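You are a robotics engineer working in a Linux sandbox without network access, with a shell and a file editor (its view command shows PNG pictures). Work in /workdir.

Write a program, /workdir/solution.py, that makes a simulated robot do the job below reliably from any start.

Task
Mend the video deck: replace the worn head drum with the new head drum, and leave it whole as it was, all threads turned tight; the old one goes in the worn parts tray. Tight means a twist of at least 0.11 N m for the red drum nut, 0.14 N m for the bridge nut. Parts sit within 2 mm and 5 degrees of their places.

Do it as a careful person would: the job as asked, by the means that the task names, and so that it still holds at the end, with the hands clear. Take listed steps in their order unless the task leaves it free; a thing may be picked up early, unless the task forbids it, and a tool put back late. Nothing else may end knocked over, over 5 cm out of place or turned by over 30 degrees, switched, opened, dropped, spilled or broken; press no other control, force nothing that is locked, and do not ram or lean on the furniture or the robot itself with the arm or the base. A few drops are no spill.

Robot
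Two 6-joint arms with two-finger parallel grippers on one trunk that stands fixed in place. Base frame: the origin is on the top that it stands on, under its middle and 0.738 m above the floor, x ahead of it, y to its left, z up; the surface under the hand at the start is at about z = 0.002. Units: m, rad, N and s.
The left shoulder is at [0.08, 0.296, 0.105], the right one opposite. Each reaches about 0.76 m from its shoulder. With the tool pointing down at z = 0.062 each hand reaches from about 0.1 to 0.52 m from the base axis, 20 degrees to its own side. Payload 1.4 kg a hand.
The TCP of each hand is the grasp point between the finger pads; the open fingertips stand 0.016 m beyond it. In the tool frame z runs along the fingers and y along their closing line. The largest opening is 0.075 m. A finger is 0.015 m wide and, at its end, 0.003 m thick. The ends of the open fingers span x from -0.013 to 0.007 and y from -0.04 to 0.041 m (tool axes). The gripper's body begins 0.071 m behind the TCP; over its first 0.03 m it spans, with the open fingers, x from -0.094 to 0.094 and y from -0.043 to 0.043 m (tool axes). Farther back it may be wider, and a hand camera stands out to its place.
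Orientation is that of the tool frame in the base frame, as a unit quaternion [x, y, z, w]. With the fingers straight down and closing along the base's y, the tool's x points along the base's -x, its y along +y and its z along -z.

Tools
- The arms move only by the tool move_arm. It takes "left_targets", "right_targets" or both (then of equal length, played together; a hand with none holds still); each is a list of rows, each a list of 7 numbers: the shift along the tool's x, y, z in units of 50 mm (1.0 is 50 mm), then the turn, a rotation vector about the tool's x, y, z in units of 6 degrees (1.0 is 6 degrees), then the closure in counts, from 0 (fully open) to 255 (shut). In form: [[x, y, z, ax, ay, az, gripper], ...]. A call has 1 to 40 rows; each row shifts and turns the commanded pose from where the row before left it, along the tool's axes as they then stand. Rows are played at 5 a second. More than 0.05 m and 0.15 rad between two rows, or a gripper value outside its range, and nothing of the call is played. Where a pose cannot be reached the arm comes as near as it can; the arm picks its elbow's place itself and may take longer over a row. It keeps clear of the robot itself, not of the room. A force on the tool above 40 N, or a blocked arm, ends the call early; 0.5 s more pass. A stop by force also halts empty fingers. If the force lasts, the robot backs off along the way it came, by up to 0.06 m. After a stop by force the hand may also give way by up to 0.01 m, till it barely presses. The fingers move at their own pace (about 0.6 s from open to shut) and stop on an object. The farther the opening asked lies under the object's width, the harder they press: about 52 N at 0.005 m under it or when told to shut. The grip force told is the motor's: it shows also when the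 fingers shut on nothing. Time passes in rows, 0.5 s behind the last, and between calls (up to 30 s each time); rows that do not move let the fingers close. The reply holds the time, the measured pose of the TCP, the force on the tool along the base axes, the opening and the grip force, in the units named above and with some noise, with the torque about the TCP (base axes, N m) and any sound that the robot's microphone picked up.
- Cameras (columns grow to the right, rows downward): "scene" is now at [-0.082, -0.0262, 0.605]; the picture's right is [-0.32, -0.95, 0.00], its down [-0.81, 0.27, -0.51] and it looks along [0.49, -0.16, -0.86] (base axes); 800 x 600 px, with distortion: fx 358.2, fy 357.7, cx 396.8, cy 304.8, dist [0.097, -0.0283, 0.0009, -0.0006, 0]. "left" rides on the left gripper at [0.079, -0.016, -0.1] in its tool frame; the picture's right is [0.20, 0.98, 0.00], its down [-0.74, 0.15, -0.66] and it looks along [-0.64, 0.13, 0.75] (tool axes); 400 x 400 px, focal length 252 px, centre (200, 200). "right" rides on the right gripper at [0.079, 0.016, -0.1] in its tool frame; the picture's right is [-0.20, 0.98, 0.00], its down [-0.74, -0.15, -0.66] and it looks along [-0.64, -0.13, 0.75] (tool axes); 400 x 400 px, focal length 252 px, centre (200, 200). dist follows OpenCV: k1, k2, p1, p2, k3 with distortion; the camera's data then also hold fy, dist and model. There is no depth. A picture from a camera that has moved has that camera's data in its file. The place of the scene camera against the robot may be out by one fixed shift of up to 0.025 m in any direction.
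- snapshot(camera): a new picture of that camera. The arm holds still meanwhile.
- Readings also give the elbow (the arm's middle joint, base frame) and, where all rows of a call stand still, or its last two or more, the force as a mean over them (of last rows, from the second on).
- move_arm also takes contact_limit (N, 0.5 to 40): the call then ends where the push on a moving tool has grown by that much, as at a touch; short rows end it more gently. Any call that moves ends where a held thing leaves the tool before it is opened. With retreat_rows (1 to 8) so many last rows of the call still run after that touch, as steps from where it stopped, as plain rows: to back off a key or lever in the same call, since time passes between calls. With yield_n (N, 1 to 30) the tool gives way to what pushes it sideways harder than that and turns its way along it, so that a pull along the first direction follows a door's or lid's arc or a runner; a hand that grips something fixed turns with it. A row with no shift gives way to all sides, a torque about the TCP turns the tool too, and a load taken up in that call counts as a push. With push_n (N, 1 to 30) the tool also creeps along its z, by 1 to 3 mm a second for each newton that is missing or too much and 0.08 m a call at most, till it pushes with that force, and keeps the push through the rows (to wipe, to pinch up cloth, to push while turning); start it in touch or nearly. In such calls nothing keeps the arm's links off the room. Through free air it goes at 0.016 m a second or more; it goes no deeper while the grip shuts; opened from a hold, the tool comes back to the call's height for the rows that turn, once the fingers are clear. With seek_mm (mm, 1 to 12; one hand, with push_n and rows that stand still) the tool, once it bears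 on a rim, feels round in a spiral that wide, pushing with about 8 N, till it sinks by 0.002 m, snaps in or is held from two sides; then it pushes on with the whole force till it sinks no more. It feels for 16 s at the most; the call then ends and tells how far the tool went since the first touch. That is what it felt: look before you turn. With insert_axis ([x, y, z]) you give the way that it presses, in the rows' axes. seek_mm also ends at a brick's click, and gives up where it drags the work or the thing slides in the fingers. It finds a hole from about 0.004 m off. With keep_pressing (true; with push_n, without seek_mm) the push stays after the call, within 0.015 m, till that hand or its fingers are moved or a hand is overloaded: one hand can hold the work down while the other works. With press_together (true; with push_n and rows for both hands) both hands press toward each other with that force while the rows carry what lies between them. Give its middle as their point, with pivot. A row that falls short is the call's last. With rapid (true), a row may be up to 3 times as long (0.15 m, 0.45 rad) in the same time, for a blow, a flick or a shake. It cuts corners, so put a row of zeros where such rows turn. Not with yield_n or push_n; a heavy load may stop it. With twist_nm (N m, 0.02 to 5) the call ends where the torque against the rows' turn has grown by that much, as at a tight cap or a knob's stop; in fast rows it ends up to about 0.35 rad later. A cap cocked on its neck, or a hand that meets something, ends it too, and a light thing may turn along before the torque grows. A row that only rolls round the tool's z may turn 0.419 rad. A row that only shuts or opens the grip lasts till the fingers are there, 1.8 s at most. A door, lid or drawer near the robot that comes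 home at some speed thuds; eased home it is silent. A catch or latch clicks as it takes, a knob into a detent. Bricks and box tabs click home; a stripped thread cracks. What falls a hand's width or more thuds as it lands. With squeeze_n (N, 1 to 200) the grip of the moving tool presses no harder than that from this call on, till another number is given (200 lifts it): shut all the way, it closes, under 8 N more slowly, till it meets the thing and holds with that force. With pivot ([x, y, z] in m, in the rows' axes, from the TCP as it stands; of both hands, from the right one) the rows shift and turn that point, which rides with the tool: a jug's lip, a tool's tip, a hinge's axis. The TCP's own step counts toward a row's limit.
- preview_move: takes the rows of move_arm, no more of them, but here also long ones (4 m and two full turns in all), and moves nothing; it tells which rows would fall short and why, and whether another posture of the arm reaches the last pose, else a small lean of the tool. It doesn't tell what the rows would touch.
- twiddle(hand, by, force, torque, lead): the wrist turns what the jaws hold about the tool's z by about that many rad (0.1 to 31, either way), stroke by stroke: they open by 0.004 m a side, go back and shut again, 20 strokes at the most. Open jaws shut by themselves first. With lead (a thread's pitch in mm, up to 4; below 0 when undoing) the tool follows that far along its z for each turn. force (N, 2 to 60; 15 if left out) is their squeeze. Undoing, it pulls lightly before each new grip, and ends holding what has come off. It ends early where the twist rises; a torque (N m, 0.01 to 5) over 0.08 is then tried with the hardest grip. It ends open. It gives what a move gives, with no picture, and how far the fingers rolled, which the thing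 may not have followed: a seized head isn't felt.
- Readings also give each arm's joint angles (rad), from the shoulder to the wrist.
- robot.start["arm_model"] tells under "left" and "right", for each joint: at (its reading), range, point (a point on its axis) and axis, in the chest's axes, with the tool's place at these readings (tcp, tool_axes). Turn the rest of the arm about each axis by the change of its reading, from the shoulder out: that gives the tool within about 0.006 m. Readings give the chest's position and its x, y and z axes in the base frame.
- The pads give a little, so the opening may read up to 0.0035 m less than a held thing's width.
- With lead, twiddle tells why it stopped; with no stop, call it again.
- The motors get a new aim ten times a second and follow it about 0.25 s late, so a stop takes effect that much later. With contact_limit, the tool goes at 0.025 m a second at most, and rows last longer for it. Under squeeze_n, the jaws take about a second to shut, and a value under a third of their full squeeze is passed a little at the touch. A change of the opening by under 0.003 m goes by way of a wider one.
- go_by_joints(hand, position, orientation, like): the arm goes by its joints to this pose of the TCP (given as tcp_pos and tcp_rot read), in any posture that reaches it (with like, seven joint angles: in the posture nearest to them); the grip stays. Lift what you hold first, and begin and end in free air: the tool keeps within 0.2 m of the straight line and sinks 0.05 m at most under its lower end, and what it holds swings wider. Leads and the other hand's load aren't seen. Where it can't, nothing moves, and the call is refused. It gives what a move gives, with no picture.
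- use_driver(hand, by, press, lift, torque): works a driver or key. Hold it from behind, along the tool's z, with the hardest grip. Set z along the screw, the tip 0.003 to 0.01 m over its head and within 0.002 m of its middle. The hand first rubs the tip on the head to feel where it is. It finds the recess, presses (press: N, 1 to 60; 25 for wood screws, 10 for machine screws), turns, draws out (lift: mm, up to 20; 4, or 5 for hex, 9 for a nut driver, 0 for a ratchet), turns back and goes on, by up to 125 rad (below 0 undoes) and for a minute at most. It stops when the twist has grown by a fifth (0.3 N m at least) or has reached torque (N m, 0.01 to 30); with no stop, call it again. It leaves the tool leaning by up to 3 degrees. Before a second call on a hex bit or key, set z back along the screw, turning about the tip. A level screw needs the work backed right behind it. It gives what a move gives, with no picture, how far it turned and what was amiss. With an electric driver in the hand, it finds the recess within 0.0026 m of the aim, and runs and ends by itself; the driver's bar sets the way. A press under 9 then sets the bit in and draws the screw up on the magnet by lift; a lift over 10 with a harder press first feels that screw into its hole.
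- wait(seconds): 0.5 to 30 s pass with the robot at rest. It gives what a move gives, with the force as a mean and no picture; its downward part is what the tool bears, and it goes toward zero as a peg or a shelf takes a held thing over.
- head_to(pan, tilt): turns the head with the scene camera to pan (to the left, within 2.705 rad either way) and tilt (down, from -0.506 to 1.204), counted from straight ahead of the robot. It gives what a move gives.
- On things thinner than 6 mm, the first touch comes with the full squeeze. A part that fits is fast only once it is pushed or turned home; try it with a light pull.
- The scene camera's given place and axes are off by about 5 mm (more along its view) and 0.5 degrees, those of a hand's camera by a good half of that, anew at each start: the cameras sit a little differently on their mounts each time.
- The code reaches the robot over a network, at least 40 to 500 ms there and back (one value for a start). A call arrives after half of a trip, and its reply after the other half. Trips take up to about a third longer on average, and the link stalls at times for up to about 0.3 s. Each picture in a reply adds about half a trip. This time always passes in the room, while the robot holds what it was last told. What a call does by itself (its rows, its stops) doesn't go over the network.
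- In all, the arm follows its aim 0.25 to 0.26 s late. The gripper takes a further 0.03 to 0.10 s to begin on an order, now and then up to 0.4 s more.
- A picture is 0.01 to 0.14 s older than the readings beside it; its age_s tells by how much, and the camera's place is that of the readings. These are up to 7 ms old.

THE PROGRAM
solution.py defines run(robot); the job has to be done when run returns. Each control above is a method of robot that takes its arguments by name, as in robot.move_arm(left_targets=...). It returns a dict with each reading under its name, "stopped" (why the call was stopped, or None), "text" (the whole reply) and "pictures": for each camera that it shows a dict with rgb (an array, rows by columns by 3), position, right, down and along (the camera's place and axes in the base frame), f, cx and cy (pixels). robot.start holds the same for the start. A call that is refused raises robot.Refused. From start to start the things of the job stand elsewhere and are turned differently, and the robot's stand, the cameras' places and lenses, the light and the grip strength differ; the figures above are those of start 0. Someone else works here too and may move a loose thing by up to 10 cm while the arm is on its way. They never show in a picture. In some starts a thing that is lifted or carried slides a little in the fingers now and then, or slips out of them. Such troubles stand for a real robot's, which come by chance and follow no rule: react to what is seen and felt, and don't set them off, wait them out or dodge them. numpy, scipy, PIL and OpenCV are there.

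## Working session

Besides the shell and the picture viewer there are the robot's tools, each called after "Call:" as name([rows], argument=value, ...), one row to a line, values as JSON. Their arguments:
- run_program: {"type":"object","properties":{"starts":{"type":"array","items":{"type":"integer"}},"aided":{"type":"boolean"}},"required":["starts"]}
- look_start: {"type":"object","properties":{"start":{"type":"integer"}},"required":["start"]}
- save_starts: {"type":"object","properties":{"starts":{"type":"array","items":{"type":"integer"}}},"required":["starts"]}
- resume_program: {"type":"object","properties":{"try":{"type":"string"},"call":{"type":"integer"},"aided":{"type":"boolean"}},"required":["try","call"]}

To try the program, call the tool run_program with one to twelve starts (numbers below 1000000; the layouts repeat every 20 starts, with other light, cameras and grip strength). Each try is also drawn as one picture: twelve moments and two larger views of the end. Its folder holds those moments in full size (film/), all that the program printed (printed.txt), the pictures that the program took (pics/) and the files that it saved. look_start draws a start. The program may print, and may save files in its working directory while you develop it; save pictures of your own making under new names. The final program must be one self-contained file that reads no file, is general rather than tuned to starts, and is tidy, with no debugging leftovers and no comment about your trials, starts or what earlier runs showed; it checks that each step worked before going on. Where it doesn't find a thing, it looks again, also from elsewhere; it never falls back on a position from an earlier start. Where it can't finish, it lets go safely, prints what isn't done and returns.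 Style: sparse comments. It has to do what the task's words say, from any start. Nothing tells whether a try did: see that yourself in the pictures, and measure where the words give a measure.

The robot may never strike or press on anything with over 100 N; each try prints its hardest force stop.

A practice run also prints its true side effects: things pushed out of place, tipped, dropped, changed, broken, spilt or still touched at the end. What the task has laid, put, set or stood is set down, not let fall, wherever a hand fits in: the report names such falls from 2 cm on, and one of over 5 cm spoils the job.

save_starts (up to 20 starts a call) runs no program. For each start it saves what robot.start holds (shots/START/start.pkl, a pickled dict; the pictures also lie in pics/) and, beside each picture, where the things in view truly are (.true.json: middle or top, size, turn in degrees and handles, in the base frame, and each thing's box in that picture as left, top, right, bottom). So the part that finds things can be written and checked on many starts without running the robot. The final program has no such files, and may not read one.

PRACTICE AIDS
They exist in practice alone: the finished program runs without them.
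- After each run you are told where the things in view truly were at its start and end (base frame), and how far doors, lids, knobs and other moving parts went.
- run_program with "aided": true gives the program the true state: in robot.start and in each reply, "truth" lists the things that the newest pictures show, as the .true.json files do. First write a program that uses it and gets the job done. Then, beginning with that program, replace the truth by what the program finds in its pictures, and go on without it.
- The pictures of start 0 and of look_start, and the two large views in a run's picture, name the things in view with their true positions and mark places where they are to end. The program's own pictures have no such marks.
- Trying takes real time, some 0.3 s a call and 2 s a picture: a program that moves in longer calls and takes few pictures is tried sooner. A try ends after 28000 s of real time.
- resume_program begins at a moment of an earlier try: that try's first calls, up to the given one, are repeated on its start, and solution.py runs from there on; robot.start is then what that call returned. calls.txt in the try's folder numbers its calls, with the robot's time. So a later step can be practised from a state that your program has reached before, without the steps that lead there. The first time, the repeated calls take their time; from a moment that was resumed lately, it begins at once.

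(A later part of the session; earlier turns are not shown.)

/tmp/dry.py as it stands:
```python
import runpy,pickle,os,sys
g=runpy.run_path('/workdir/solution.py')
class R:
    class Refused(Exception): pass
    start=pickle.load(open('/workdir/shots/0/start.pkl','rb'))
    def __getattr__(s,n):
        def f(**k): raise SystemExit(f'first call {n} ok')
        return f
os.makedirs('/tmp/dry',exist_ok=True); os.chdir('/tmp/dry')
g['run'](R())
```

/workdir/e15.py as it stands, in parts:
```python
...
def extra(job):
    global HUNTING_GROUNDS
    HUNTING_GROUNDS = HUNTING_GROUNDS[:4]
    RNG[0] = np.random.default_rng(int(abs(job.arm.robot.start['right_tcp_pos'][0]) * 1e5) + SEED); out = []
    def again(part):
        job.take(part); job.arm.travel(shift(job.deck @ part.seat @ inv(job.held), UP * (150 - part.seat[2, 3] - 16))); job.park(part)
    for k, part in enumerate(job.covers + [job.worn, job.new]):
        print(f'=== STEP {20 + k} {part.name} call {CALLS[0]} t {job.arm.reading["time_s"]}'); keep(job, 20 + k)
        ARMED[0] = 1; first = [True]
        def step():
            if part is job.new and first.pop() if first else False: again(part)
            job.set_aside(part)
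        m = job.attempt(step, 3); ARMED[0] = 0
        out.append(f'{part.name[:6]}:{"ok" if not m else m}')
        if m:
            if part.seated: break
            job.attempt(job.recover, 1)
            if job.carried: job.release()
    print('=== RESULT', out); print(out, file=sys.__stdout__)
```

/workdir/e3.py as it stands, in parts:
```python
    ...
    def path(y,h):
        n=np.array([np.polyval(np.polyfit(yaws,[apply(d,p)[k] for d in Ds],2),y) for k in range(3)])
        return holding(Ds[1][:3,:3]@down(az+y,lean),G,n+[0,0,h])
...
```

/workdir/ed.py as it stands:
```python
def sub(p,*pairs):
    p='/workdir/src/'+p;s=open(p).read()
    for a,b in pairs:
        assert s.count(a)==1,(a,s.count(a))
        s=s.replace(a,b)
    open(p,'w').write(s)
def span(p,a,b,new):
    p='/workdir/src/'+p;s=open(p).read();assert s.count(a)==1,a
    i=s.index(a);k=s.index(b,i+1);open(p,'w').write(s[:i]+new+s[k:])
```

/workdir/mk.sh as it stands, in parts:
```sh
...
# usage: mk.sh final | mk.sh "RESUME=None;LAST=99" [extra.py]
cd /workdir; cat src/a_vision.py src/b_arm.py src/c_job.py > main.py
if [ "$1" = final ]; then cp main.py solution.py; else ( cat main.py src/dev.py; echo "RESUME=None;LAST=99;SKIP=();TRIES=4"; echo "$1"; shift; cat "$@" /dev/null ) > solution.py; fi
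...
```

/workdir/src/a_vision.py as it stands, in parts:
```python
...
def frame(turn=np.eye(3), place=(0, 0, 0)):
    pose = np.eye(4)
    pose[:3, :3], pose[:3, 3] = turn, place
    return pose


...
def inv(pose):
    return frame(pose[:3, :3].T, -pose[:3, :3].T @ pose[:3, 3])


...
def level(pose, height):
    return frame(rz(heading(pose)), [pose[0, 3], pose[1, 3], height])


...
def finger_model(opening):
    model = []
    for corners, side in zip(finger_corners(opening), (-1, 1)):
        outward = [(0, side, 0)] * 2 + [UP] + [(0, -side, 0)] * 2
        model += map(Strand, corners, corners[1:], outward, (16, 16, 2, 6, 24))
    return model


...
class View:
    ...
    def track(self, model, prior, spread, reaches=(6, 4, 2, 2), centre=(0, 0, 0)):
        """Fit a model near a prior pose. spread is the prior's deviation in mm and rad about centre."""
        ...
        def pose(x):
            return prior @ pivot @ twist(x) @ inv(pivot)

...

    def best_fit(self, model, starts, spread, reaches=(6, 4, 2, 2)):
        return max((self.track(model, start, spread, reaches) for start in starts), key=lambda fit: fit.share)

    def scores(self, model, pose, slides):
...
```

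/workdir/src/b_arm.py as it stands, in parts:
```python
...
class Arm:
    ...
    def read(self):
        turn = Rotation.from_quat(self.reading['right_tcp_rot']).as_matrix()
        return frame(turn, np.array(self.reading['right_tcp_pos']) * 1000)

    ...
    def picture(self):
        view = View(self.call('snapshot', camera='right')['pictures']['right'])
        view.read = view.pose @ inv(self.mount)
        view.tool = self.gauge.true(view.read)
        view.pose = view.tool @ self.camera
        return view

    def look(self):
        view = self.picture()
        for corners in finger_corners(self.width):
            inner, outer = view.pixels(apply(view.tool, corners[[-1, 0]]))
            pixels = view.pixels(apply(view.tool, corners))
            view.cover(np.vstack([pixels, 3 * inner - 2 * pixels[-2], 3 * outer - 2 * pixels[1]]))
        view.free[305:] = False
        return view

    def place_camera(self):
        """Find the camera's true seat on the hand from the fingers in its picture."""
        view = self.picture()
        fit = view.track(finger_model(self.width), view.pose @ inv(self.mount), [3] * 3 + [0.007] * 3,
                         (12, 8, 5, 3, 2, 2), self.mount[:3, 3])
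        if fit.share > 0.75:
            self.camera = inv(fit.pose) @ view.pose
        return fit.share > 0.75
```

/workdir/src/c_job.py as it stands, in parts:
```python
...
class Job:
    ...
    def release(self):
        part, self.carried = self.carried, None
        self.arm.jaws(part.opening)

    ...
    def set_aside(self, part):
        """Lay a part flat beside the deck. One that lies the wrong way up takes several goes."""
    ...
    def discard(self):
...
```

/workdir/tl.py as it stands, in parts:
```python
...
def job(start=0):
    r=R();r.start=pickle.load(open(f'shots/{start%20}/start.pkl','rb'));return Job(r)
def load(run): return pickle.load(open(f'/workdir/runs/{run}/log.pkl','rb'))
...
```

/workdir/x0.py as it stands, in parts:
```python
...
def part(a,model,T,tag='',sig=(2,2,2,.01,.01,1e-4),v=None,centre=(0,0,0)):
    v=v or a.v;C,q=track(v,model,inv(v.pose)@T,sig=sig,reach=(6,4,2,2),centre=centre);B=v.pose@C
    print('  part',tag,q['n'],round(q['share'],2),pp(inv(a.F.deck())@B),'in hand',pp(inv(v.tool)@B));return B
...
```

```bash
cd /workdir; python3 - <<'E'
from ed import *
sub('a_vision.py',("""    def best_fit(self, model, starts, spread, reaches=(6, 4, 2, 2)):
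        return max((self.track(model, start, spread, reaches) for start in starts), key=lambda fit: fit.share)
""","""    def best_fit(self, model, starts, *settings):
        return max((self.track(model, start, *settings) for start in starts), key=lambda fit: fit.share)
"""))
span('b_arm.py',"        view = self.picture()\n        fit = view.track(finger_model","        if fit.share > 0.75:","""        view, model = self.picture(), finger_model(self.width)
        settings = [3] * 3 + [0.007] * 3, (12, 8, 5, 3, 2, 2), self.mount[:3, 3]
        starts = [view.pose @ frame(place=offset) @ inv(self.mount)
                  for offset in product((-5, 0, 5), (-5, 0, 5), range(-20, 21, 5))]
        seat = (inv(view.best_fit(model, starts, *settings).pose) @ view.pose)[:3, 3]
        fit = view.track(model, view.pose @ inv(frame(self.mount[:3, :3], seat)), *settings)
""")
s=open('e15.py').read()
s=s.replace("""            job.set_aside(part)
        m =""","""            job.discard() if part is job.worn else job.set_aside(part)
        m =""")
s=s.replace("""            if job.carried: job.release()
""","""            if job.carried: job.release()
            if part.pose is not None and part.pose[2, 3] < 60: part.pose, part.fallen = level(part.pose, 0), False
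""")
open('e15.py','w').write(s)
E
./mk.sh "TRIES=3;LAST=1;SEED=0" e15.py; cat > i3.py <<'E'
from tl import *
import os,sys
seen=set()
for d in sorted(glob.glob('runs/02[2-7]_*'))[::-1]:
    run=d[5:]; s=run.split('start')[1]
    if s in seen or not os.path.exists(d+'/log.pkl'): continue
    L=load(run)
    if not L or 'place_camera' not in L[0].get('where',[]): continue
    seen.add(s); e=L[0]; j=job(int(s)); a=j.arm; a.mount=a.camera=e['mount']; a.call=lambda *x,**k:{'pictures':{'right':e['pic']}}
    t0=time.time(); ok=a.place_camera(); print(run,ok,a.camera[:3,3]-a.mount[:3,3],f'{time.time()-t0:.1f}',end=' | ')
E
export OMP_NUM_THREADS=1; python3 i3.py; python3 /tmp/dry.py; tail -2 /tmp/dry/out.txt
```

```text
027_start76 True [-10.38   1.2    5.96] 1.0 | 027_start70 True [ 2.03  1.55 -0.61] 1.0 | 027_start69 True [-3.85  2.45  0.75] 1.0 | 027_start68 True [-0.34 -0.5   1.4 ] 1.0 | 027_start67 True [-0.59 -3.4   0.42] 1.0 | 027_start66 True [-9.25 -3.08  5.38] 1.0 | 027_start65 True [-1.42 -0.67 -3.34] 1.0 | 027_start64 True [-3.42  1.58  5.06] 1.0 | 027_start63 True [0.39 1.05 0.32] 1.0 | 027_start62 True [-2.11  0.99  6.15] 1.0 | 027_start61 True [-5.45  2.31  1.57] 1.0 | 027_start60 True [-1.05  3.08 -0.64] 1.0 | 023_start56 True [ 2.22  4.61 -0.62] 1.0 | 023_start55 True [-2.77 -0.61 -2.08] 1.0 | 023_start53 True [-0.71  2.54 -0.7 ] 1.1 | 023_start51 True [-1.42 -0.12 -0.1 ] 1.0 | 023_start50 True [-5.96 -0.65  5.21] 1.0 | 023_start48 True [-0.78 -1.41 -1.52] 1.0 | 023_start47 True [-3.25 -3.52  1.74] 1.0 | 023_start45 True [-2.49 -0.2  -0.34] 1.0 | 023_start44 True [-1.93 -1.19  2.58] 1.0 | 023_start43 True [-2.11 -2.93 -0.24] 1.0 | 023_start42 True [-2.4  -4.57  0.34] 1.0 | 023_start41 True [-1.41  1.01 -0.26] 1.1 | mishaps: []
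=== STEP 0 find the deck, the tray and the new head drum call 0 t 0.0 real 0
c1 t0.0 n16 deck[ 397.8 -297.2  113.2] h-0.0 l1.4 lag[0. 0. 0.][0. 0. 0.] F[-0.3, -1.0, -0.7] Mz-0.01 w75.0
first call move_arm ok
```

Call:
run_program(starts=[76,66,71,72,73,74,75,77,78,79,80,82], aided=true)

```text
start 76: the program ran to its end; ended at 2822 s after 962 calls; force stops 0; side effects: deck nut on the floor; deck worn was dropped, not set down; picture: runs/028_start76/film.png
truly, at the start (base frame, m): video deck middle [0.367, -0.21, 0.056], turned -44.0 degrees; new head drum middle [0.361, -0.459, 0.012], turned -65.0 degrees; drum rotor middle [0.385, -0.192, 0.071], turned -44.0 degrees; earth bridge middle [0.385, -0.192, 0.097], turned -44.0 degrees; red drum nut middle [0.385, -0.192, 0.083], turned -44.0 degrees; bridge nut middle [0.339, -0.147, 0.11], turned -44.0 degrees; bridge nut middle [0.431, -0.236, 0.11], turned -44.0 degrees; worn head drum middle [0.385, -0.192, 0.055], turned -44.0 degrees; worn parts tray top [0.164, -0.067, 0.006], turned -63.0 degrees; drum pad middle [0.516, -0.378, 0.007], turned -45.0 degrees; video deck leaflet middle [0.618, -0.132, 0.135], turned -48.0 degrees; worn parts tray middle [0.164, -0.067, 0.017], turned -63.0 degrees
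truly, at the end (base frame, m): 
['first :ok', 'second:the second bridge nut is not in sight', 'bridge:ok', 'drum n:ok', 'rotor:there is no room for the rotor', 'worn h:the worn head drum is not in sight', 'new he:ok']
mishaps: ['injected slip call 68', 'the first bridge nut is not where it was laid call 132', 'injected slip call 209', 'the second bridge nut is not in sight call 335', 'the second bridge nut is not in sight call 454', 'injected slip call 475', 'injected slip call 549', 'injected slip call 612', 'the rotor found no footing call 672', 'there is no room for the rotor call 675', 'injected slip call 698', 'the worn head drum is not in sight call 792', 'the worn head drum is not in sight call 886']

start 66: the program ran to its end; ended at 2783 s after 1025 calls; force stops 0; side effects: none; picture: runs/028_start66/film.png
truly, at the start (base frame, m): video deck middle [0.385, -0.245, 0.056], turned -41.0 degrees; new head drum middle [0.537, -0.407, 0.019], turned 132.0 degrees; drum rotor middle [0.402, -0.226, 0.071], turned -41.0 degrees; earth bridge middle [0.402, -0.226, 0.097], turned -41.0 degrees; red drum nut middle [0.402, -0.226, 0.083], turned -41.0 degrees; bridge nut middle [0.353, -0.184, 0.11], turned -41.0 degrees; bridge nut middle [0.45, -0.268, 0.11], turned -41.0 degrees; worn head drum middle [0.402, -0.226, 0.055], turned -41.0 degrees; worn parts tray top [0.216, -0.06, 0.006], turned -35.0 degrees; drum pad middle [0.57, -0.352, 0.007], turned -42.0 degrees; worn parts tray middle [0.216, -0.06, 0.017], turned -35.0 degrees; video deck leaflet middle [0.508, 0.021, 0.135], turned -53.0 degrees
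truly, at the end (base frame, m): video deck middle [0.385, -0.245, 0.056], turned -41.0 degrees; new head drum middle [0.42, -0.232, 0.074], turned 45.0 degrees; drum rotor middle [0.424, -0.278, 0.031], turned -103.0 degrees; earth bridge middle [0.376, -0.372, 0.016], turned -40.0 degrees; bridge nut middle [0.329, -0.371, 0.009], turned -17.0 degrees; worn head drum middle [0.263, -0.053, 0.017], turned 21.0 degrees; worn parts tray top [0.221, -0.06, 0.006], turned -35.0 degrees; drum pad middle [0.57, -0.352, 0.007], turned -42.0 degrees; video deck leaflet middle [0.508, 0.021, 0.135], turned -53.0 degrees; worn parts tray middle [0.221, -0.06, 0.017], turned -35.0 degrees
['first :ok', 'second:ok', 'bridge:the fingers cannot get at the bridge', 'drum n:ok', 'rotor:the rotor is not in sight', 'worn h:the fingers missed the worn head drum', 'new he:the new head drum is not in sight']
mishaps: ['injected slip call 75', 'injected slip call 212', 'something keeps the fingers from the second bridge nut call 240', 'injected slip call 420', 'the fingers cannot get at the bridge call 442', 'the fingers cannot get at the bridge call 464', 'injected slip call 501', 'injected slip call 572', 'something keeps the fingers from the rotor call 600', 'the rotor is not in sight call 726', 'injected slip call 754', 'something keeps the fingers from the worn head drum call 782', 'the fingers missed the worn head drum call 831', 'the fingers missed the new head drum call 927', 'the new head drum is not in sight call 1021']

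start 71: the program ran to its end; ended at 1710 s after 561 calls; force stops 0; side effects: deck worn is still touched; picture: runs/028_start71/film.png
truly, at the start (base frame, m): video deck middle [0.402, -0.188, 0.056], turned -45.0 degrees; new head drum middle [0.579, -0.315, 0.023], turned -26.0 degrees; drum rotor middle [0.419, -0.17, 0.071], turned -45.0 degrees; earth bridge middle [0.419, -0.17, 0.097], turned -45.0 degrees; red drum nut middle [0.419, -0.17, 0.083], turned -45.0 degrees; bridge nut middle [0.374, -0.125, 0.11], turned -45.0 degrees; bridge nut middle [0.465, -0.215, 0.11], turned -45.0 degrees; worn head drum middle [0.419, -0.17, 0.055], turned -45.0 degrees; worn parts tray top [0.153, -0.071, 0.006], turned -41.0 degrees; drum pad middle [0.546, -0.317, 0.007], turned -52.0 degrees; video deck leaflet middle [0.583, -0.047, 0.135], turned -43.0 degrees; worn parts tray middle [0.153, -0.071, 0.017], turned -41.0 degrees
truly, at the end (base frame, m): video deck middle [0.402, -0.188, 0.056], turned -45.0 degrees; new head drum middle [0.579, -0.315, 0.023], turned -26.0 degrees; drum rotor middle [0.453, -0.194, 0.047], turned -100.0 degrees; earth bridge middle [0.405, -0.208, 0.041], turned -44.0 degrees; bridge nut middle [0.331, -0.328, 0.009], turned -8.0 degrees; bridge nut middle [0.365, -0.363, 0.009], turned 52.0 degrees; worn head drum middle [0.419, -0.17, 0.055], turned -50.0 degrees; worn parts tray top [0.153, -0.071, 0.006], turned -41.0 degrees; video deck leaflet middle [0.583, -0.047, 0.135], turned -43.0 degrees; drum pad middle [0.546, -0.317, 0.007], turned -52.0 degrees; worn parts tray middle [0.153, -0.071, 0.017], turned -41.0 degrees
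['first :ok', 'second:ok', 'bridge:the fingers cannot get at the bridge', 'drum n:ok', 'rotor:the fingers missed the rotor', 'worn h:the fingers missed the worn head drum']
mishaps: ['injected slip call 70', 'injected slip call 145', 'injected slip call 209', 'the fingers cannot get at the bridge call 231', 'the fingers cannot get at the bridge call 253', 'injected slip call 290', 'injected slip call 372', 'the fingers missed the rotor call 462', 'the fingers missed the rotor call 517']

start 72: the program ran to its end; ended at 1545 s after 683 calls; force stops 0; side effects: none; picture: runs/028_start72/film.png
truly, at the start (base frame, m): video deck middle [0.357, -0.228, 0.056], turned -44.0 degrees; new head drum middle [0.559, -0.393, 0.023], turned 141.0 degrees; drum rotor middle [0.375, -0.21, 0.071], turned -44.0 degrees; earth bridge middle [0.375, -0.21, 0.097], turned -44.0 degrees; red drum nut middle [0.375, -0.21, 0.083], turned -44.0 degrees; bridge nut middle [0.329, -0.166, 0.11], turned -44.0 degrees; bridge nut middle [0.421, -0.255, 0.11], turned -44.0 degrees; worn head drum middle [0.375, -0.21, 0.055], turned -44.0 degrees; worn parts tray top [0.181, -0.027, 0.006], turned -28.0 degrees; drum pad middle [0.529, -0.364, 0.007], turned -75.0 degrees; video deck leaflet middle [0.496, -0.009, 0.135], turned -34.0 degrees; worn parts tray middle [0.181, -0.027, 0.017], turned -28.0 degrees
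truly, at the end (base frame, m): video deck middle [0.352, -0.229, 0.056], turned -46.0 degrees; new head drum middle [0.432, -0.442, 0.013], turned -86.0 degrees; earth bridge middle [0.269, -0.495, 0.006], turned 19.0 degrees; red drum nut middle [0.442, -0.369, 0.009], turned 7.0 degrees; bridge nut middle [0.289, -0.398, 0.007], turned 102.0 degrees; worn head drum middle [0.186, -0.026, 0.017], turned 175.0 degrees; worn parts tray top [0.181, -0.027, 0.006], turned -28.0 degrees; drum pad middle [0.537, -0.365, 0.007], turned -75.0 degrees; worn parts tray middle [0.181, -0.027, 0.017], turned -28.0 degrees; video deck leaflet middle [0.497, -0.008, 0.135], turned -34.0 degrees
['first :ok', 'second:ok', 'bridge:ok', 'drum n:ok', 'rotor:ok', 'worn h:ok', 'new he:ok']
mishaps: ['injected slip call 71', 'the arm stopped: stopped in row 5 (right hand): the held thing left the tool; the commanded pose is now the measured one call 122', 'injected slip call 198', 'injected slip call 260', 'injected slip call 358', 'injected slip call 420', 'injected slip call 548']

start 73: the program ran to its end; ended at 1828 s after 731 calls; force stops 0; side effects: none; picture: runs/028_start73/film.png
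truly, at the start (base frame, m): video deck middle [0.347, -0.277, 0.056], turned -34.0 degrees; new head drum middle [0.485, -0.472, 0.013], turned -137.0 degrees; drum rotor middle [0.361, -0.256, 0.071], turned -34.0 degrees; earth bridge middle [0.361, -0.256, 0.097], turned -34.0 degrees; bridge nut middle [0.308, -0.22, 0.11], turned -34.0 degrees; bridge nut middle [0.414, -0.293, 0.11], turned -36.0 degrees; worn head drum middle [0.361, -0.256, 0.055], turned -34.0 degrees; worn parts tray top [0.135, -0.125, 0.006], turned -57.0 degrees; drum pad middle [0.516, -0.378, 0.007], turned -45.0 degrees; video deck leaflet middle [0.514, -0.044, 0.135], turned -38.0 degrees; worn parts tray middle [0.135, -0.125, 0.017], turned -57.0 degrees
truly, at the end (base frame, m): video deck middle [0.348, -0.277, 0.056], turned -34.0 degrees; new head drum middle [0.441, -0.331, 0.053], turned -94.0 degrees; drum rotor middle [0.329, -0.464, 0.005], turned 108.0 degrees; earth bridge middle [0.216, -0.489, 0.006], turned -126.0 degrees; red drum nut middle [0.38, -0.295, 0.038], turned 32.0 degrees; bridge nut middle [0.292, -0.671, 0.007], turned 168.0 degrees; bridge nut middle [0.286, -0.401, 0.007], turned -138.0 degrees; worn head drum middle [0.153, -0.115, 0.017], turned -2.0 degrees; worn parts tray top [0.135, -0.125, 0.006], turned -57.0 degrees; drum pad middle [0.516, -0.378, 0.007], turned -45.0 degrees; video deck leaflet middle [0.514, -0.044, 0.135], turned -38.0 degrees; worn parts tray middle [0.135, -0.125, 0.017], turned -57.0 degrees
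['first :the arm stopped: stopped in row 36 (right hand): the held thing left the tool; the commanded pose is now the measured one', 'second:ok', 'bridge:ok', 'drum n:the drum nut is not in sight', 'rotor:ok', 'worn h:ok', 'new he:there is no room for the new head drum']
mishaps: ['injected slip call 71', 'the first bridge nut found no footing call 126', 'the arm stopped: stopped in row 36 (right hand): the held thing left the tool; the commanded pose is now the measured one call 130', 'injected slip call 163', 'injected slip call 243', 'injected slip call 324', 'something keeps the fingers from the drum nut call 352', 'the drum nut is not in sight call 470', 'injected slip call 491', 'injected slip call 571', 'there is no room for the new head drum call 724', 'there is no room for the new head drum call 727']

start 74: the program ran to its end; ended at 1774 s after 781 calls; force stops 0; side effects: none; picture: runs/028_start74/film.png
truly, at the start (base frame, m): video deck middle [0.43, -0.251, 0.056], turned -32.0 degrees; new head drum middle [0.403, -0.519, 0.011], turned -167.0 degrees; drum rotor middle [0.444, -0.23, 0.071], turned -32.0 degrees; earth bridge middle [0.444, -0.23, 0.097], turned -32.0 degrees; bridge nut middle [0.39, -0.196, 0.11], turned -32.0 degrees; bridge nut middle [0.498, -0.265, 0.11], turned -32.0 degrees; worn head drum middle [0.444, -0.23, 0.055], turned -32.0 degrees; worn parts tray top [0.233, -0.124, 0.006], turned -48.0 degrees; drum pad middle [0.552, -0.413, 0.007], turned -45.0 degrees; worn parts tray middle [0.233, -0.124, 0.017], turned -48.0 degrees; video deck leaflet middle [0.558, -0.031, 0.135], turned -44.0 degrees
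truly, at the end (base frame, m): video deck middle [0.43, -0.251, 0.056], turned -32.0 degrees; new head drum middle [0.328, -0.501, 0.011], turned -173.0 degrees; drum rotor middle [0.256, -0.439, 0.005], turned -3.0 degrees; earth bridge middle [0.428, -0.387, 0.008], turned -41.0 degrees; red drum nut middle [0.328, -0.431, 0.007], turned 165.0 degrees; bridge nut middle [0.285, -0.388, 0.007], turned 12.0 degrees; bridge nut middle [0.332, -0.345, 0.009], turned 150.0 degrees; worn head drum middle [0.232, -0.123, 0.017], turned 109.0 degrees; worn parts tray top [0.233, -0.124, 0.006], turned -48.0 degrees; drum pad middle [0.552, -0.413, 0.007], turned -45.0 degrees; video deck leaflet middle [0.561, -0.025, 0.135], turned -42.0 degrees; worn parts tray middle [0.233, -0.124, 0.017], turned -48.0 degrees
['first :ok', 'second:ok', 'bridge:something keeps the fingers from the bridge', 'drum n:ok', 'rotor:ok', 'worn h:ok', 'new he:ok']
mishaps: ['injected slip call 67', 'injected slip call 200', 'injected slip call 346', 'something keeps the fingers from the bridge call 374', 'something keeps the fingers from the bridge call 402', 'the arm stopped: out of reach call 404', 'the fingers missed the drum nut call 422', 'injected slip call 457', 'injected slip call 519', 'injected slip call 604']

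start 75: the program ran to its end; ended at 1785 s after 780 calls; force stops 1, the hardest at 40 N; side effects: none; picture: runs/028_start75/film.png
truly, at the start (base frame, m): video deck middle [0.415, -0.253, 0.056], turned -33.0 degrees; new head drum middle [0.643, -0.369, 0.013], turned -141.0 degrees; drum rotor middle [0.429, -0.232, 0.071], turned -33.0 degrees; earth bridge middle [0.429, -0.232, 0.097], turned -33.0 degrees; red drum nut middle [0.428, -0.232, 0.083], turned -33.0 degrees; bridge nut middle [0.375, -0.198, 0.11], turned -33.0 degrees; bridge nut middle [0.482, -0.267, 0.11], turned -33.0 degrees; worn head drum middle [0.429, -0.232, 0.055], turned -33.0 degrees; worn parts tray top [0.185, -0.122, 0.006], turned -51.0 degrees; drum pad middle [0.552, -0.413, 0.007], turned -45.0 degrees; video deck leaflet middle [0.61, -0.104, 0.135], turned -41.0 degrees; worn parts tray middle [0.185, -0.122, 0.017], turned -51.0 degrees
truly, at the end (base frame, m): video deck middle [0.414, -0.254, 0.056], turned -33.0 degrees; new head drum middle [0.61, -0.39, 0.023], turned 86.0 degrees; drum rotor middle [0.295, -0.42, 0.005], turned 74.0 degrees; earth bridge middle [0.384, -0.536, 0.006], turned -66.0 degrees; red drum nut middle [0.181, -0.541, 0.007], turned -101.0 degrees; bridge nut middle [0.341, -0.359, 0.009], turned 21.0 degrees; worn head drum middle [0.177, -0.12, 0.017], turned 75.0 degrees; worn parts tray top [0.18, -0.123, 0.006], turned -51.0 degrees; drum pad middle [0.537, -0.418, 0.007], turned -52.0 degrees; video deck leaflet middle [0.612, -0.103, 0.135], turned -41.0 degrees; worn parts tray middle [0.18, -0.123, 0.017], turned -51.0 degrees
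['first :ok', 'second:ok', 'bridge:ok', 'drum n:the arm stopped: stopped in row 1 (right hand): the force on the tool passed its limit at 40 N (the readings are from after the stop); the commanded pose is now the measured one', 'rotor:ok', 'worn h:ok', 'new he:there is no room for the new head drum']
mishaps: ['injected slip call 71', 'the first bridge nut found no footing call 154', 'injected slip call 235', 'injected slip call 317', 'injected slip call 395', 'the fingers missed the drum nut call 444', 'the arm stopped: stopped in row 1 (right hand): the force on the tool passed its limit at 40 N (the readings are from after the stop); the commanded pose is now the measured one call 536', 'injected slip call 556', 'injected slip call 623', 'there is no room for the new head drum call 773', 'there is no room for the new head drum call 776']

start 77: the program ran to its end; ended at 2090 s after 838 calls; force stops 0; side effects: none; picture: runs/028_start77/film.png
truly, at the start (base frame, m): video deck middle [0.403, -0.225, 0.056], turned -46.0 degrees; new head drum middle [0.521, -0.461, 0.023], turned -146.0 degrees; drum rotor middle [0.421, -0.208, 0.071], turned -46.0 degrees; earth bridge middle [0.421, -0.208, 0.097], turned -46.0 degrees; red drum nut middle [0.421, -0.208, 0.083], turned -46.0 degrees; bridge nut middle [0.376, -0.161, 0.11], turned -46.0 degrees; bridge nut middle [0.465, -0.254, 0.11], turned -46.0 degrees; worn head drum middle [0.421, -0.208, 0.055], turned -46.0 degrees; worn parts tray top [0.281, -0.019, 0.006], turned -47.0 degrees; drum pad middle [0.513, -0.425, 0.007], turned -56.0 degrees; worn parts tray middle [0.281, -0.019, 0.017], turned -47.0 degrees; video deck leaflet middle [0.53, 0.018, 0.135], turned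 -42.0 degrees
truly, at the end (base frame, m): video deck middle [0.403, -0.225, 0.056], turned -46.0 degrees; new head drum middle [0.285, -0.535, 0.011], turned -149.0 degrees; drum rotor middle [0.234, -0.478, 0.005], turned 144.0 degrees; earth bridge middle [0.306, -0.45, 0.006], turned -31.0 degrees; red drum nut middle [0.452, -0.24, 0.038], turned -169.0 degrees; bridge nut middle [0.335, -0.343, 0.009], turned 11.0 degrees; bridge nut middle [0.358, -0.385, 0.009], turned -94.0 degrees; worn head drum middle [0.287, -0.014, 0.017], turned 93.0 degrees; worn parts tray top [0.281, -0.019, 0.006], turned -47.0 degrees; drum pad middle [0.516, -0.419, 0.007], turned -58.0 degrees; worn parts tray middle [0.281, -0.019, 0.017], turned -47.0 degrees; video deck leaflet middle [0.53, 0.018, 0.135], turned -42.0 degrees
['first :ok', 'second:ok', 'bridge:ok', 'drum n:something keeps the fingers from the drum nut', 'rotor:ok', 'worn h:ok', 'new he:ok']
mishaps: ['injected slip call 69', 'the arm stopped: stopped in row 6 (right hand): the held thing left the tool; the commanded pose is now the measured one call 128', 'injected slip call 160', 'injected slip call 221', 'injected slip call 346', 'the drum nut is not in sight call 472', 'something keeps the fingers from the drum nut call 524', 'injected slip call 545', 'the fingers missed the rotor call 594', 'injected slip call 663']

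start 78: the program ran to its end; ended at 1560 s after 696 calls; force stops 2, the hardest at 40 N; side effects: none; picture: runs/028_start78/film.png
truly, at the start (base frame, m): video deck middle [0.386, -0.216, 0.056], turned -45.0 degrees; new head drum middle [0.55, -0.308, 0.023], turned 77.0 degrees; drum rotor middle [0.404, -0.199, 0.071], turned -45.0 degrees; earth bridge middle [0.404, -0.199, 0.097], turned -45.0 degrees; red drum nut middle [0.404, -0.199, 0.083], turned -45.0 degrees; bridge nut middle [0.359, -0.153, 0.11], turned -45.0 degrees; bridge nut middle [0.449, -0.244, 0.11], turned -45.0 degrees; worn head drum middle [0.404, -0.199, 0.055], turned -45.0 degrees; worn parts tray top [0.198, -0.052, 0.006], turned -39.0 degrees; drum pad middle [0.568, -0.286, 0.007], turned -45.0 degrees; worn parts tray middle [0.198, -0.052, 0.017], turned -39.0 degrees; video deck leaflet middle [0.542, 0.012, 0.135], turned -50.0 degrees
truly, at the end (base frame, m): video deck middle [0.389, -0.215, 0.056], turned -46.0 degrees; new head drum middle [0.451, -0.182, 0.046], turned -137.0 degrees; drum rotor middle [0.384, -0.454, 0.005], turned -78.0 degrees; earth bridge middle [0.301, -0.432, 0.006], turned 31.0 degrees; red drum nut middle [0.444, -0.223, 0.033], turned 97.0 degrees; bridge nut middle [0.366, -0.197, 0.037], turned 97.0 degrees; bridge nut middle [0.315, -0.363, 0.007], turned 129.0 degrees; worn head drum middle [0.198, -0.045, 0.017], turned -120.0 degrees; worn parts tray top [0.195, -0.047, 0.006], turned -37.0 degrees; drum pad middle [0.567, -0.286, 0.007], turned -45.0 degrees; video deck leaflet middle [0.542, 0.012, 0.135], turned -50.0 degrees; worn parts tray middle [0.195, -0.047, 0.017], turned -37.0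 degrees
['first :the arm stopped: stopped in row 37 (right hand): the force on the tool passed its limit at 40 N (the readings are from after the stop); the commanded pose is now the measured one', 'second:ok', 'bridge:ok', 'drum n:something keeps the fingers from the drum nut', 'rotor:ok', 'worn h:ok', 'new he:there is no room for the new head drum']
mishaps: ['injected slip call 70', 'the arm stopped: stopped in row 37 (right hand): the force on the tool passed its limit at 40 N (the readings are from after the stop); the commanded pose is now the measured one call 94', 'the arm stopped: stopped in row 37 (right hand): the force on the tool passed its limit at 40 N (the readings are from after the stop); the commanded pose is now the measured one call 119', 'injected slip call 156', 'injected slip call 277', 'injected slip call 373', 'the fingers missed the drum nut call 430', 'something keeps the fingers from the drum nut call 458', 'injected slip call 482', 'injected slip call 550', 'there is no room for the new head drum call 689', 'there is no room for the new head drum call 692']

start 79: the program ran to its end; ended at 1389 s after 655 calls; force stops 0; side effects: none; picture: runs/028_start79/film.png
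truly, at the start (base frame, m): video deck middle [0.435, -0.231, 0.056], turned -52.0 degrees; new head drum middle [0.505, -0.517, 0.013], turned 129.0 degrees; drum rotor middle [0.454, -0.216, 0.071], turned -52.0 degrees; earth bridge middle [0.454, -0.216, 0.097], turned -52.0 degrees; red drum nut middle [0.454, -0.216, 0.083], turned -52.0 degrees; bridge nut middle [0.415, -0.165, 0.11], turned -52.0 degrees; bridge nut middle [0.493, -0.267, 0.11], turned -52.0 degrees; worn head drum middle [0.454, -0.216, 0.055], turned -52.0 degrees; worn parts tray top [0.263, -0.074, 0.006], turned -63.0 degrees; drum pad middle [0.587, -0.378, 0.007], turned -45.0 degrees; worn parts tray middle [0.263, -0.074, 0.017], turned -63.0 degrees; video deck leaflet middle [0.603, -0.039, 0.135], turned -39.0 degrees
truly, at the end (base frame, m): video deck middle [0.435, -0.232, 0.056], turned -52.0 degrees; new head drum middle [0.317, -0.598, 0.011], turned 1.0 degrees; drum rotor middle [0.406, -0.528, 0.005], turned -84.0 degrees; earth bridge middle [0.334, -0.448, 0.006], turned 1.0 degrees; red drum nut middle [0.217, -0.486, 0.007], turned 121.0 degrees; bridge nut middle [0.325, -0.353, 0.007], turned -171.0 degrees; bridge nut middle [0.296, -0.398, 0.007], turned -45.0 degrees; worn head drum middle [0.263, -0.074, 0.017], turned -44.0 degrees; worn parts tray top [0.261, -0.074, 0.006], turned -64.0 degrees; worn parts tray middle [0.261, -0.074, 0.017], turned -64.0 degrees; video deck leaflet middle [0.603, -0.039, 0.135], turned -39.0 degrees; drum pad middle [0.588, -0.38, 0.007], turned -42.0 degrees
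['first :ok', 'second:ok', 'bridge:ok', 'drum n:ok', 'rotor:ok', 'worn h:ok', 'new he:ok']
mishaps: ['injected slip call 72', 'injected slip call 166', 'injected slip call 271', 'injected slip call 356', 'injected slip call 418', 'the rotor found no footing call 459', 'injected slip call 492']

start 80: the program ran to its end; ended at 1499 s after 629 calls; force stops 0; side effects: none; picture: runs/028_start80/film.png
truly, at the start (base frame, m): video deck middle [0.354, -0.177, 0.056], turned -50.0 degrees; new head drum middle [0.522, -0.371, 0.023], turned -13.0 degrees; drum rotor middle [0.373, -0.161, 0.071], turned -50.0 degrees; earth bridge middle [0.373, -0.161, 0.097], turned -50.0 degrees; bridge nut middle [0.332, -0.112, 0.11], turned -50.0 degrees; bridge nut middle [0.414, -0.21, 0.11], turned -50.0 degrees; worn head drum middle [0.373, -0.161, 0.055], turned -50.0 degrees; worn parts tray top [0.128, -0.083, 0.006], turned -28.0 degrees; drum pad middle [0.495, -0.363, 0.007], turned -27.0 degrees; video deck leaflet middle [0.607, -0.055, 0.135], turned -43.0 degrees; worn parts tray middle [0.128, -0.083, 0.017], turned -28.0 degrees
truly, at the end (base frame, m): video deck middle [0.354, -0.178, 0.056], turned -50.0 degrees; new head drum middle [0.431, -0.438, 0.013], turned -37.0 degrees; drum rotor middle [0.333, -0.485, 0.005], turned -56.0 degrees; earth bridge middle [0.244, -0.454, 0.006], turned 34.0 degrees; red drum nut middle [0.371, -0.384, 0.009], turned -80.0 degrees; bridge nut middle [0.322, -0.353, 0.009], turned 52.0 degrees; bridge nut middle [0.415, -0.336, 0.009], turned 37.0 degrees; worn head drum middle [0.129, -0.077, 0.017], turned 135.0 degrees; worn parts tray top [0.124, -0.08, 0.006], turned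 -25.0 degrees; drum pad middle [0.495, -0.363, 0.007], turned -27.0 degrees; worn parts tray middle [0.124, -0.08, 0.017], turned -25.0 degrees; video deck leaflet middle [0.607, -0.055, 0.135], turned -43.0 degrees
['first :ok', 'second:ok', 'bridge:ok', 'drum n:ok', 'rotor:ok', 'worn h:ok', 'new he:ok']
mishaps: ['injected slip call 68', 'injected slip call 143', 'the arm stopped: stopped in row 11 (right hand): the held thing left the tool; the commanded pose is now the measured one call 173', 'injected slip call 216', 'injected slip call 296', 'injected slip call 358', 'injected slip call 477']

start 82: the program ran to its end; ended at 2665 s after 1042 calls; force stops 0; side effects: none; picture: runs/028_start82/film.png
truly, at the start (base frame, m): video deck middle [0.396, -0.248, 0.056], turned -58.0 degrees; new head drum middle [0.337, -0.454, 0.011], turned 13.0 degrees; drum rotor middle [0.417, -0.235, 0.071], turned -58.0 degrees; earth bridge middle [0.417, -0.235, 0.097], turned -58.0 degrees; red drum nut middle [0.417, -0.235, 0.083], turned -58.0 degrees; bridge nut middle [0.383, -0.18, 0.11], turned -58.0 degrees; bridge nut middle [0.451, -0.289, 0.11], turned -58.0 degrees; worn head drum middle [0.417, -0.235, 0.055], turned -58.0 degrees; worn parts tray top [0.26, -0.028, 0.006], turned -60.0 degrees; drum pad middle [0.552, -0.413, 0.007], turned -45.0 degrees; video deck leaflet middle [0.642, -0.137, 0.135], turned -40.0 degrees; worn parts tray middle [0.26, -0.028, 0.017], turned -60.0 degrees
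truly, at the end (base frame, m): 
['first :ok', 'second:the second bridge nut is not in sight', 'bridge:the bridge has been moved', 'drum n:the drum nut is not in sight', 'rotor:ok', 'worn h:ok', 'new he:ok']
mishaps: ['injected slip call 67', 'injected slip call 142', 'the second bridge nut is not in sight call 261', 'the second bridge nut is not in sight call 380', 'injected slip call 401', 'the bridge is not where it was laid call 466', 'the bridge has been moved call 483', 'injected slip call 520', 'the fingers missed the drum nut call 577', 'the drum nut is not in sight call 695', 'injected slip call 716', 'injected slip call 800', 'something keeps the fingers from the worn head drum call 828']
```

```bash
cd /workdir; f(){ awk "/=== STEP $2 /{p=1} /=== STEP $(($2+1)) /{p=0} p" runs/028_start$1/out.txt | grep -E "HUNT|MISHAP|choose_grasp|choose_spot|carry |sight [a-z ]* False" | sed -E 's/^ +//; s/ +/ /g; s/\[[0-9., ]*\] guess/ guess/; s/; the commanded.*call/ call/' | cut -c1-${3:-170}; }; for x in "78 20" "75 23" "76 24" "73 26" "75 26" "78 26"; do echo "--- $x"; f $x; done; declare -f f > fl.sh
```

```text
--- 78 20
carry first bridge nut [1.0] [-4.3 -0.3 19. ] [ 179.7 0.5 -109.8]
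choose_spot [ 312. -366. 1.] [ 0. 0. -114.9]
!! MISHAP injected slip call 70
HUNT first bridge nut True pics 18-25 [ 370.2 -199. 36.8] t92 seated False TRUE [ 363. -199. 37.] t90 [ 449. -244. 110.] t0
choose_grasp 32 [ 361.1 -201.1 38.7] [161.3 58.8 175.2]
!! MISHAP the arm stopped: stopped in row 37 (right hand): the force on the tool passed its limit at 40 N (the readings are from after the stop) call 94
HUNT first bridge nut True pics 26-33 [ 371. -198.4 37.7] t95 seated False TRUE [ 364. -198. 37.] t90 [ 450. -244. 110.] t0
choose_grasp 36 [ 362. -200.5 39.6] [145.6 54.5 160.2]
!! MISHAP the arm stopped: stopped in row 37 (right hand): the force on the tool passed its limit at 40 N (the readings are from after the stop) call 119
--- 75 23
carry drum nut [0.87] [-6.3 -0.5 20.2] [ 178. -2. -137.9]
choose_spot [ 312. -402. 1.] [ 0. 0. -4.]
!! MISHAP injected slip call 395
HUNT drum nut True pics 98-105 [ 433.8 -281.5 30.3] t177 seated False TRUE [ 419. -284. 33.] t180
choose_grasp 144 [ 434.2 -284.2 43.8] [176.8 -34.3 108.6]
!! MISHAP the fingers missed the drum nut call 444
HUNT drum nut True pics 110-117 [ 436.2 -281.7 30. ] t176 seated False TRUE [ 421. -284. 33.] t180
choose_grasp 172 [ 435. -279.9 43.5] [175.9 -5.9 107.2]
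carry drum nut [0.63] [-2.7 0.1 4.4] [ 4.3 -1.3 -42.8]
choose_spot [ 208.1 -530.4 18.9] [-136. 35.2 117.5]
HUNT drum nut True pics 125-132 [ 196.9 -542. 9.3] t179 seated False TRUE [ 182. -538. 7.] t180
choose_grasp 136 [ 192.9 -534.3 18. ] [178.7 47.3 115.9]
sight drum nut False  guess [ 196.7 -542. 18.8] -> 
sight drum nut False  guess [ 196.7 -542. 18.8] -> 
!! MISHAP the arm stopped: stopped in row 1 (right hand): the force on the tool passed its limit at 40 N (the readings are from after the stop) call 536
--- 76 24
carry rotor [0.72] [-2.1 0.1 17.4] [-179.6 -1.5 179.6]
choose_spot [ 429. -447. 1.] [ 0. 0. 38.6]
!! MISHAP injected slip call 612
HUNT rotor True pics 199-206 [ 355.6 -234.9 47.2] t90 seated False TRUE
choose_grasp 76 [ 350.6 -230.8 54.1] [148.7 12.1 94.9]
sight rotor False  guess [ 356.8 -240.2 47.2] -> 
sight rotor False  guess [ 356.8 -240.2 47.2] -> 
sight rotor False  guess [ 356.8 -240.2 47.2] -> 
sight rotor False  guess [ 356.8 -240.2 47.2] -> 
carry rotor [0.17] [-5.4 0. 10.7] [162.3 76.2 161.9]
choose_spot [ 354.6 -593.4 13.5] [ -3.5 -38.8 -129. ]
!! MISHAP the rotor found no footing call 672
!! MISHAP there is no room for the rotor call 675
--- 73 26
choose_grasp 0 [ 405.9 -499.2 20.5] [179.1 0.8 150.2]
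carry new head drum [0.92] [-2.8 -0.1 18.6] [-179. 0.3 -179.9]
HUNT new head drum True pics 198-205 [ 401.2 -340.4 48.3] t35 seated False TRUE [ 399. -337. 52.] t35
choose_grasp 24 [ 397.5 -337.4 56.5] [173.4 10.6 128.8]
carry new head drum [0.72] [-4.3 -0.2 13.1] [-179.7 22.9 180. ]
!! MISHAP there is no room for the new head drum call 724
!! MISHAP there is no room for the new head drum call 727
--- 75 26
choose_grasp 33 [ 651.8 -369.2 17. ] [ 179.7 34.4 -180. ]
carry new head drum [0.59] [ 6. 0. 17.7] [-179.4 -33.9 -179.5]
HUNT new head drum True pics 184-191 [ 626.7 -410.9 19.1] t179 seated False TRUE [ 610. -412. 13.] t180
choose_grasp 132 [ 618.1 -412.3 22.8] [-178.9 48.7 -169.6]
sight new head drum False  guess [ 627.6 -409.5 24.6] -> 
carry new head drum [0.43] [-9.2 0. 3.6] [-0. 48.1 -0.1]
!! MISHAP there is no room for the new head drum call 773
!! MISHAP there is no room for the new head drum call 776
--- 78 26
choose_grasp 0 [ 562.9 -315.2 28.7] [179.1 -1.3 79.1]
carry new head drum [0.82] [-3.1 -0.2 18. ] [-180. 0.8 179.6]
HUNT new head drum True pics 159-166 [ 472.7 -196.7 44.9] t167 seated False TRUE [ 457. -189. 40.] t166
choose_grasp 128 [ 464.9 -194.7 49.8] [-173.4 40. 173.2]
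sight new head drum False  guess [ 474. -196.4 50.5] -> 
sight new head drum False  guess [ 474. -196.4 50.5] -> 
carry new head drum [0.12] [-3.3 0. 6.8] [-0.1 52.9 -0. ]
!! MISHAP there is no room for the new head drum call 689
!! MISHAP there is no room for the new head drum call 692
```

```bash
cd /workdir; cat h3.py | head -40; grep -n -B3 -A3 "force on the tool passed" runs/028_start78/out.txt | grep -E " c[0-9]" | cut -c1-200 | head -4;  grep -n -B14 "MISHAP the arm stopped: stopped in row 1 " runs/028_start75/out.txt | grep -E " c[0-9]|correct" | cut -c1-200; ls runs/025*/pics | head -30
```

```text
from h2 import *
def cases(run):
    for d in sorted(glob.glob(f'runs/{run}_*')):
        run=d[5:];s=int(run.split('start')[1]);j=job(s);L=load(run)
        for name,k in picks(run):
            e=L[k];v=lv(j,e);restore(j,e);part=[p for p in j.parts if p.name==name][0]
            for p in j.parts:
                if p.grasp is None: j.plan(p)
            yield s,k,j,part,v
if __name__=='__main__':
  for s,k,j,part,v in cases(sys.argv[1]):
    t0=time.time();txt=f'{s} {part.name[-8:]} {k} t{tilt(part.pose):.0f} deck{apply(inv(j.deck)@part.pose,part.middle).round()}'
    try:
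        lean,pose,grasp=j.choose_grasp(part);j.held=inv(grasp);T=pose@grasp;P=hand_points(part.gape);at=apply(T,P)+np.outer(np.where(P[:,2]>-5,3,0),UP);g=j.gap(at,part)
        txt+=f' lean {lean} tool {180-tilt(T):.0f} side {np.degrees(np.arcsin(T[2,1])):.0f} gap {g.min():.1f} at {P[g.argmin()].round()} floor {at[:,2].min():.0f} rest {tilt(j.resting(part)):.0f}'
    except Mishap as e: txt+=' BLOCKED'
    print(txt,f'{time.time()-t0:.0f}s',flush=True)
139-  c93 t271.2 n1 deck[ -7.9 -18.6 130. ] h97.8 l0.1 lag[-0.  -1.2 -1.9][-0.1 -0.1 -0.1] F[-0.6, 0.2, 0.2] Mz-0.01 w32.6
142-  c94 t279.5 n37 deck[-30.   -3.1 106. ] h12.3 l64.1 lag[0. 0. 0.][0. 0. 0.] F[-4.9, -2.4, 2.0] Mz0.05 w32.6
192-  c118 t332.6 n1 deck[ -9.6 -19.7 133.9] h97.8 l0.3 lag[-0.5  0.  -0.1][-0.   0.3  0. ] F[-2.3, -1.6, -1.3] Mz0.02 w32.6
195-  c119 t340.9 n37 deck[-30.6  -1.5 104.2] h10.8 l64.2 lag[0. 0. 0.][0. 0. 0.] F[-3.1, -2.1, -0.4] Mz0.11 w32.6
822-  c530 t1295.5 n1 deck[ -38.8 -370.4   15.9] h-63.5 l47.3 lag[-2.5  2.   5.2][-0.1 -0.  -1.4] F[-3.5, 6.0, 10.4] Mz-0.16 w35.0
823-  correct miss [ 0.9 -0.3 -2.   0.3] trim [ 2.4 -2.  -5.   1.4]
824-  c531 t1296.4 n1 deck[ -39.4 -370.9   15.1] h-63.2 l47.2 lag[-3.9  2.2  6.2][-0.1  0.3 -1.3] F[-2.5, 9.5, 9.9] Mz-0.27 w35.0
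825-  correct miss [ 1.6 -0.2 -1.1 -0. ] trim [ 3.8 -2.2 -6.   1.3]
826-  c532 t1297.3 n1 deck[ -39.1 -369.5   13.1] h-63.1 l46.7 lag[-4.5  3.4  5.3][ 0.3  0.7 -1.3] F[-6.7, 10.1, 14.1] Mz-0.18 w35.0
827-  correct miss [ 0.6 -1.2  0.8 -0.1] trim [ 4.4 -3.3 -5.2  1.3]
828-  c533 t1298.2 n1 deck[ -39.1 -369.6   13.2] h-63.2 l46.5 lag[-5.2  4.4  4.7][ 0.5  0.7 -1.3] F[-7.7, 12.2, 14.1] Mz-0.21 w34.9
829-  correct miss [ 0.6 -1.1  0.8  0. ] trim [ 5.  -4.3 -4.5  1.3]
830-  c534 t1299.1 n1 deck[ -39.1 -370.5   13.2] h-63.3 l46.5 lag[-6.2  4.7  4. ][ 0.4  0.8 -1.4] F[-6.2, 16.7, 17.2] Mz-0.28 w35.0
835-  c536 t1300.4 n1 deck[ -34.8 -374.1   16. ] h-63.7 l47.5 lag[0. 0. 0.][0. 0. 0.] F[2.1, -0.8, -0.6] Mz-0.03 w23.7
000_left.json
000_left.png
000_right.json
000_right.png
000_scene.json
000_scene.png
002_scene.json
002_scene.png
006_scene.json
006_scene.png
008_scene.json
008_scene.png
011_scene.json
011_scene.png
013_scene.json
013_scene.png
```

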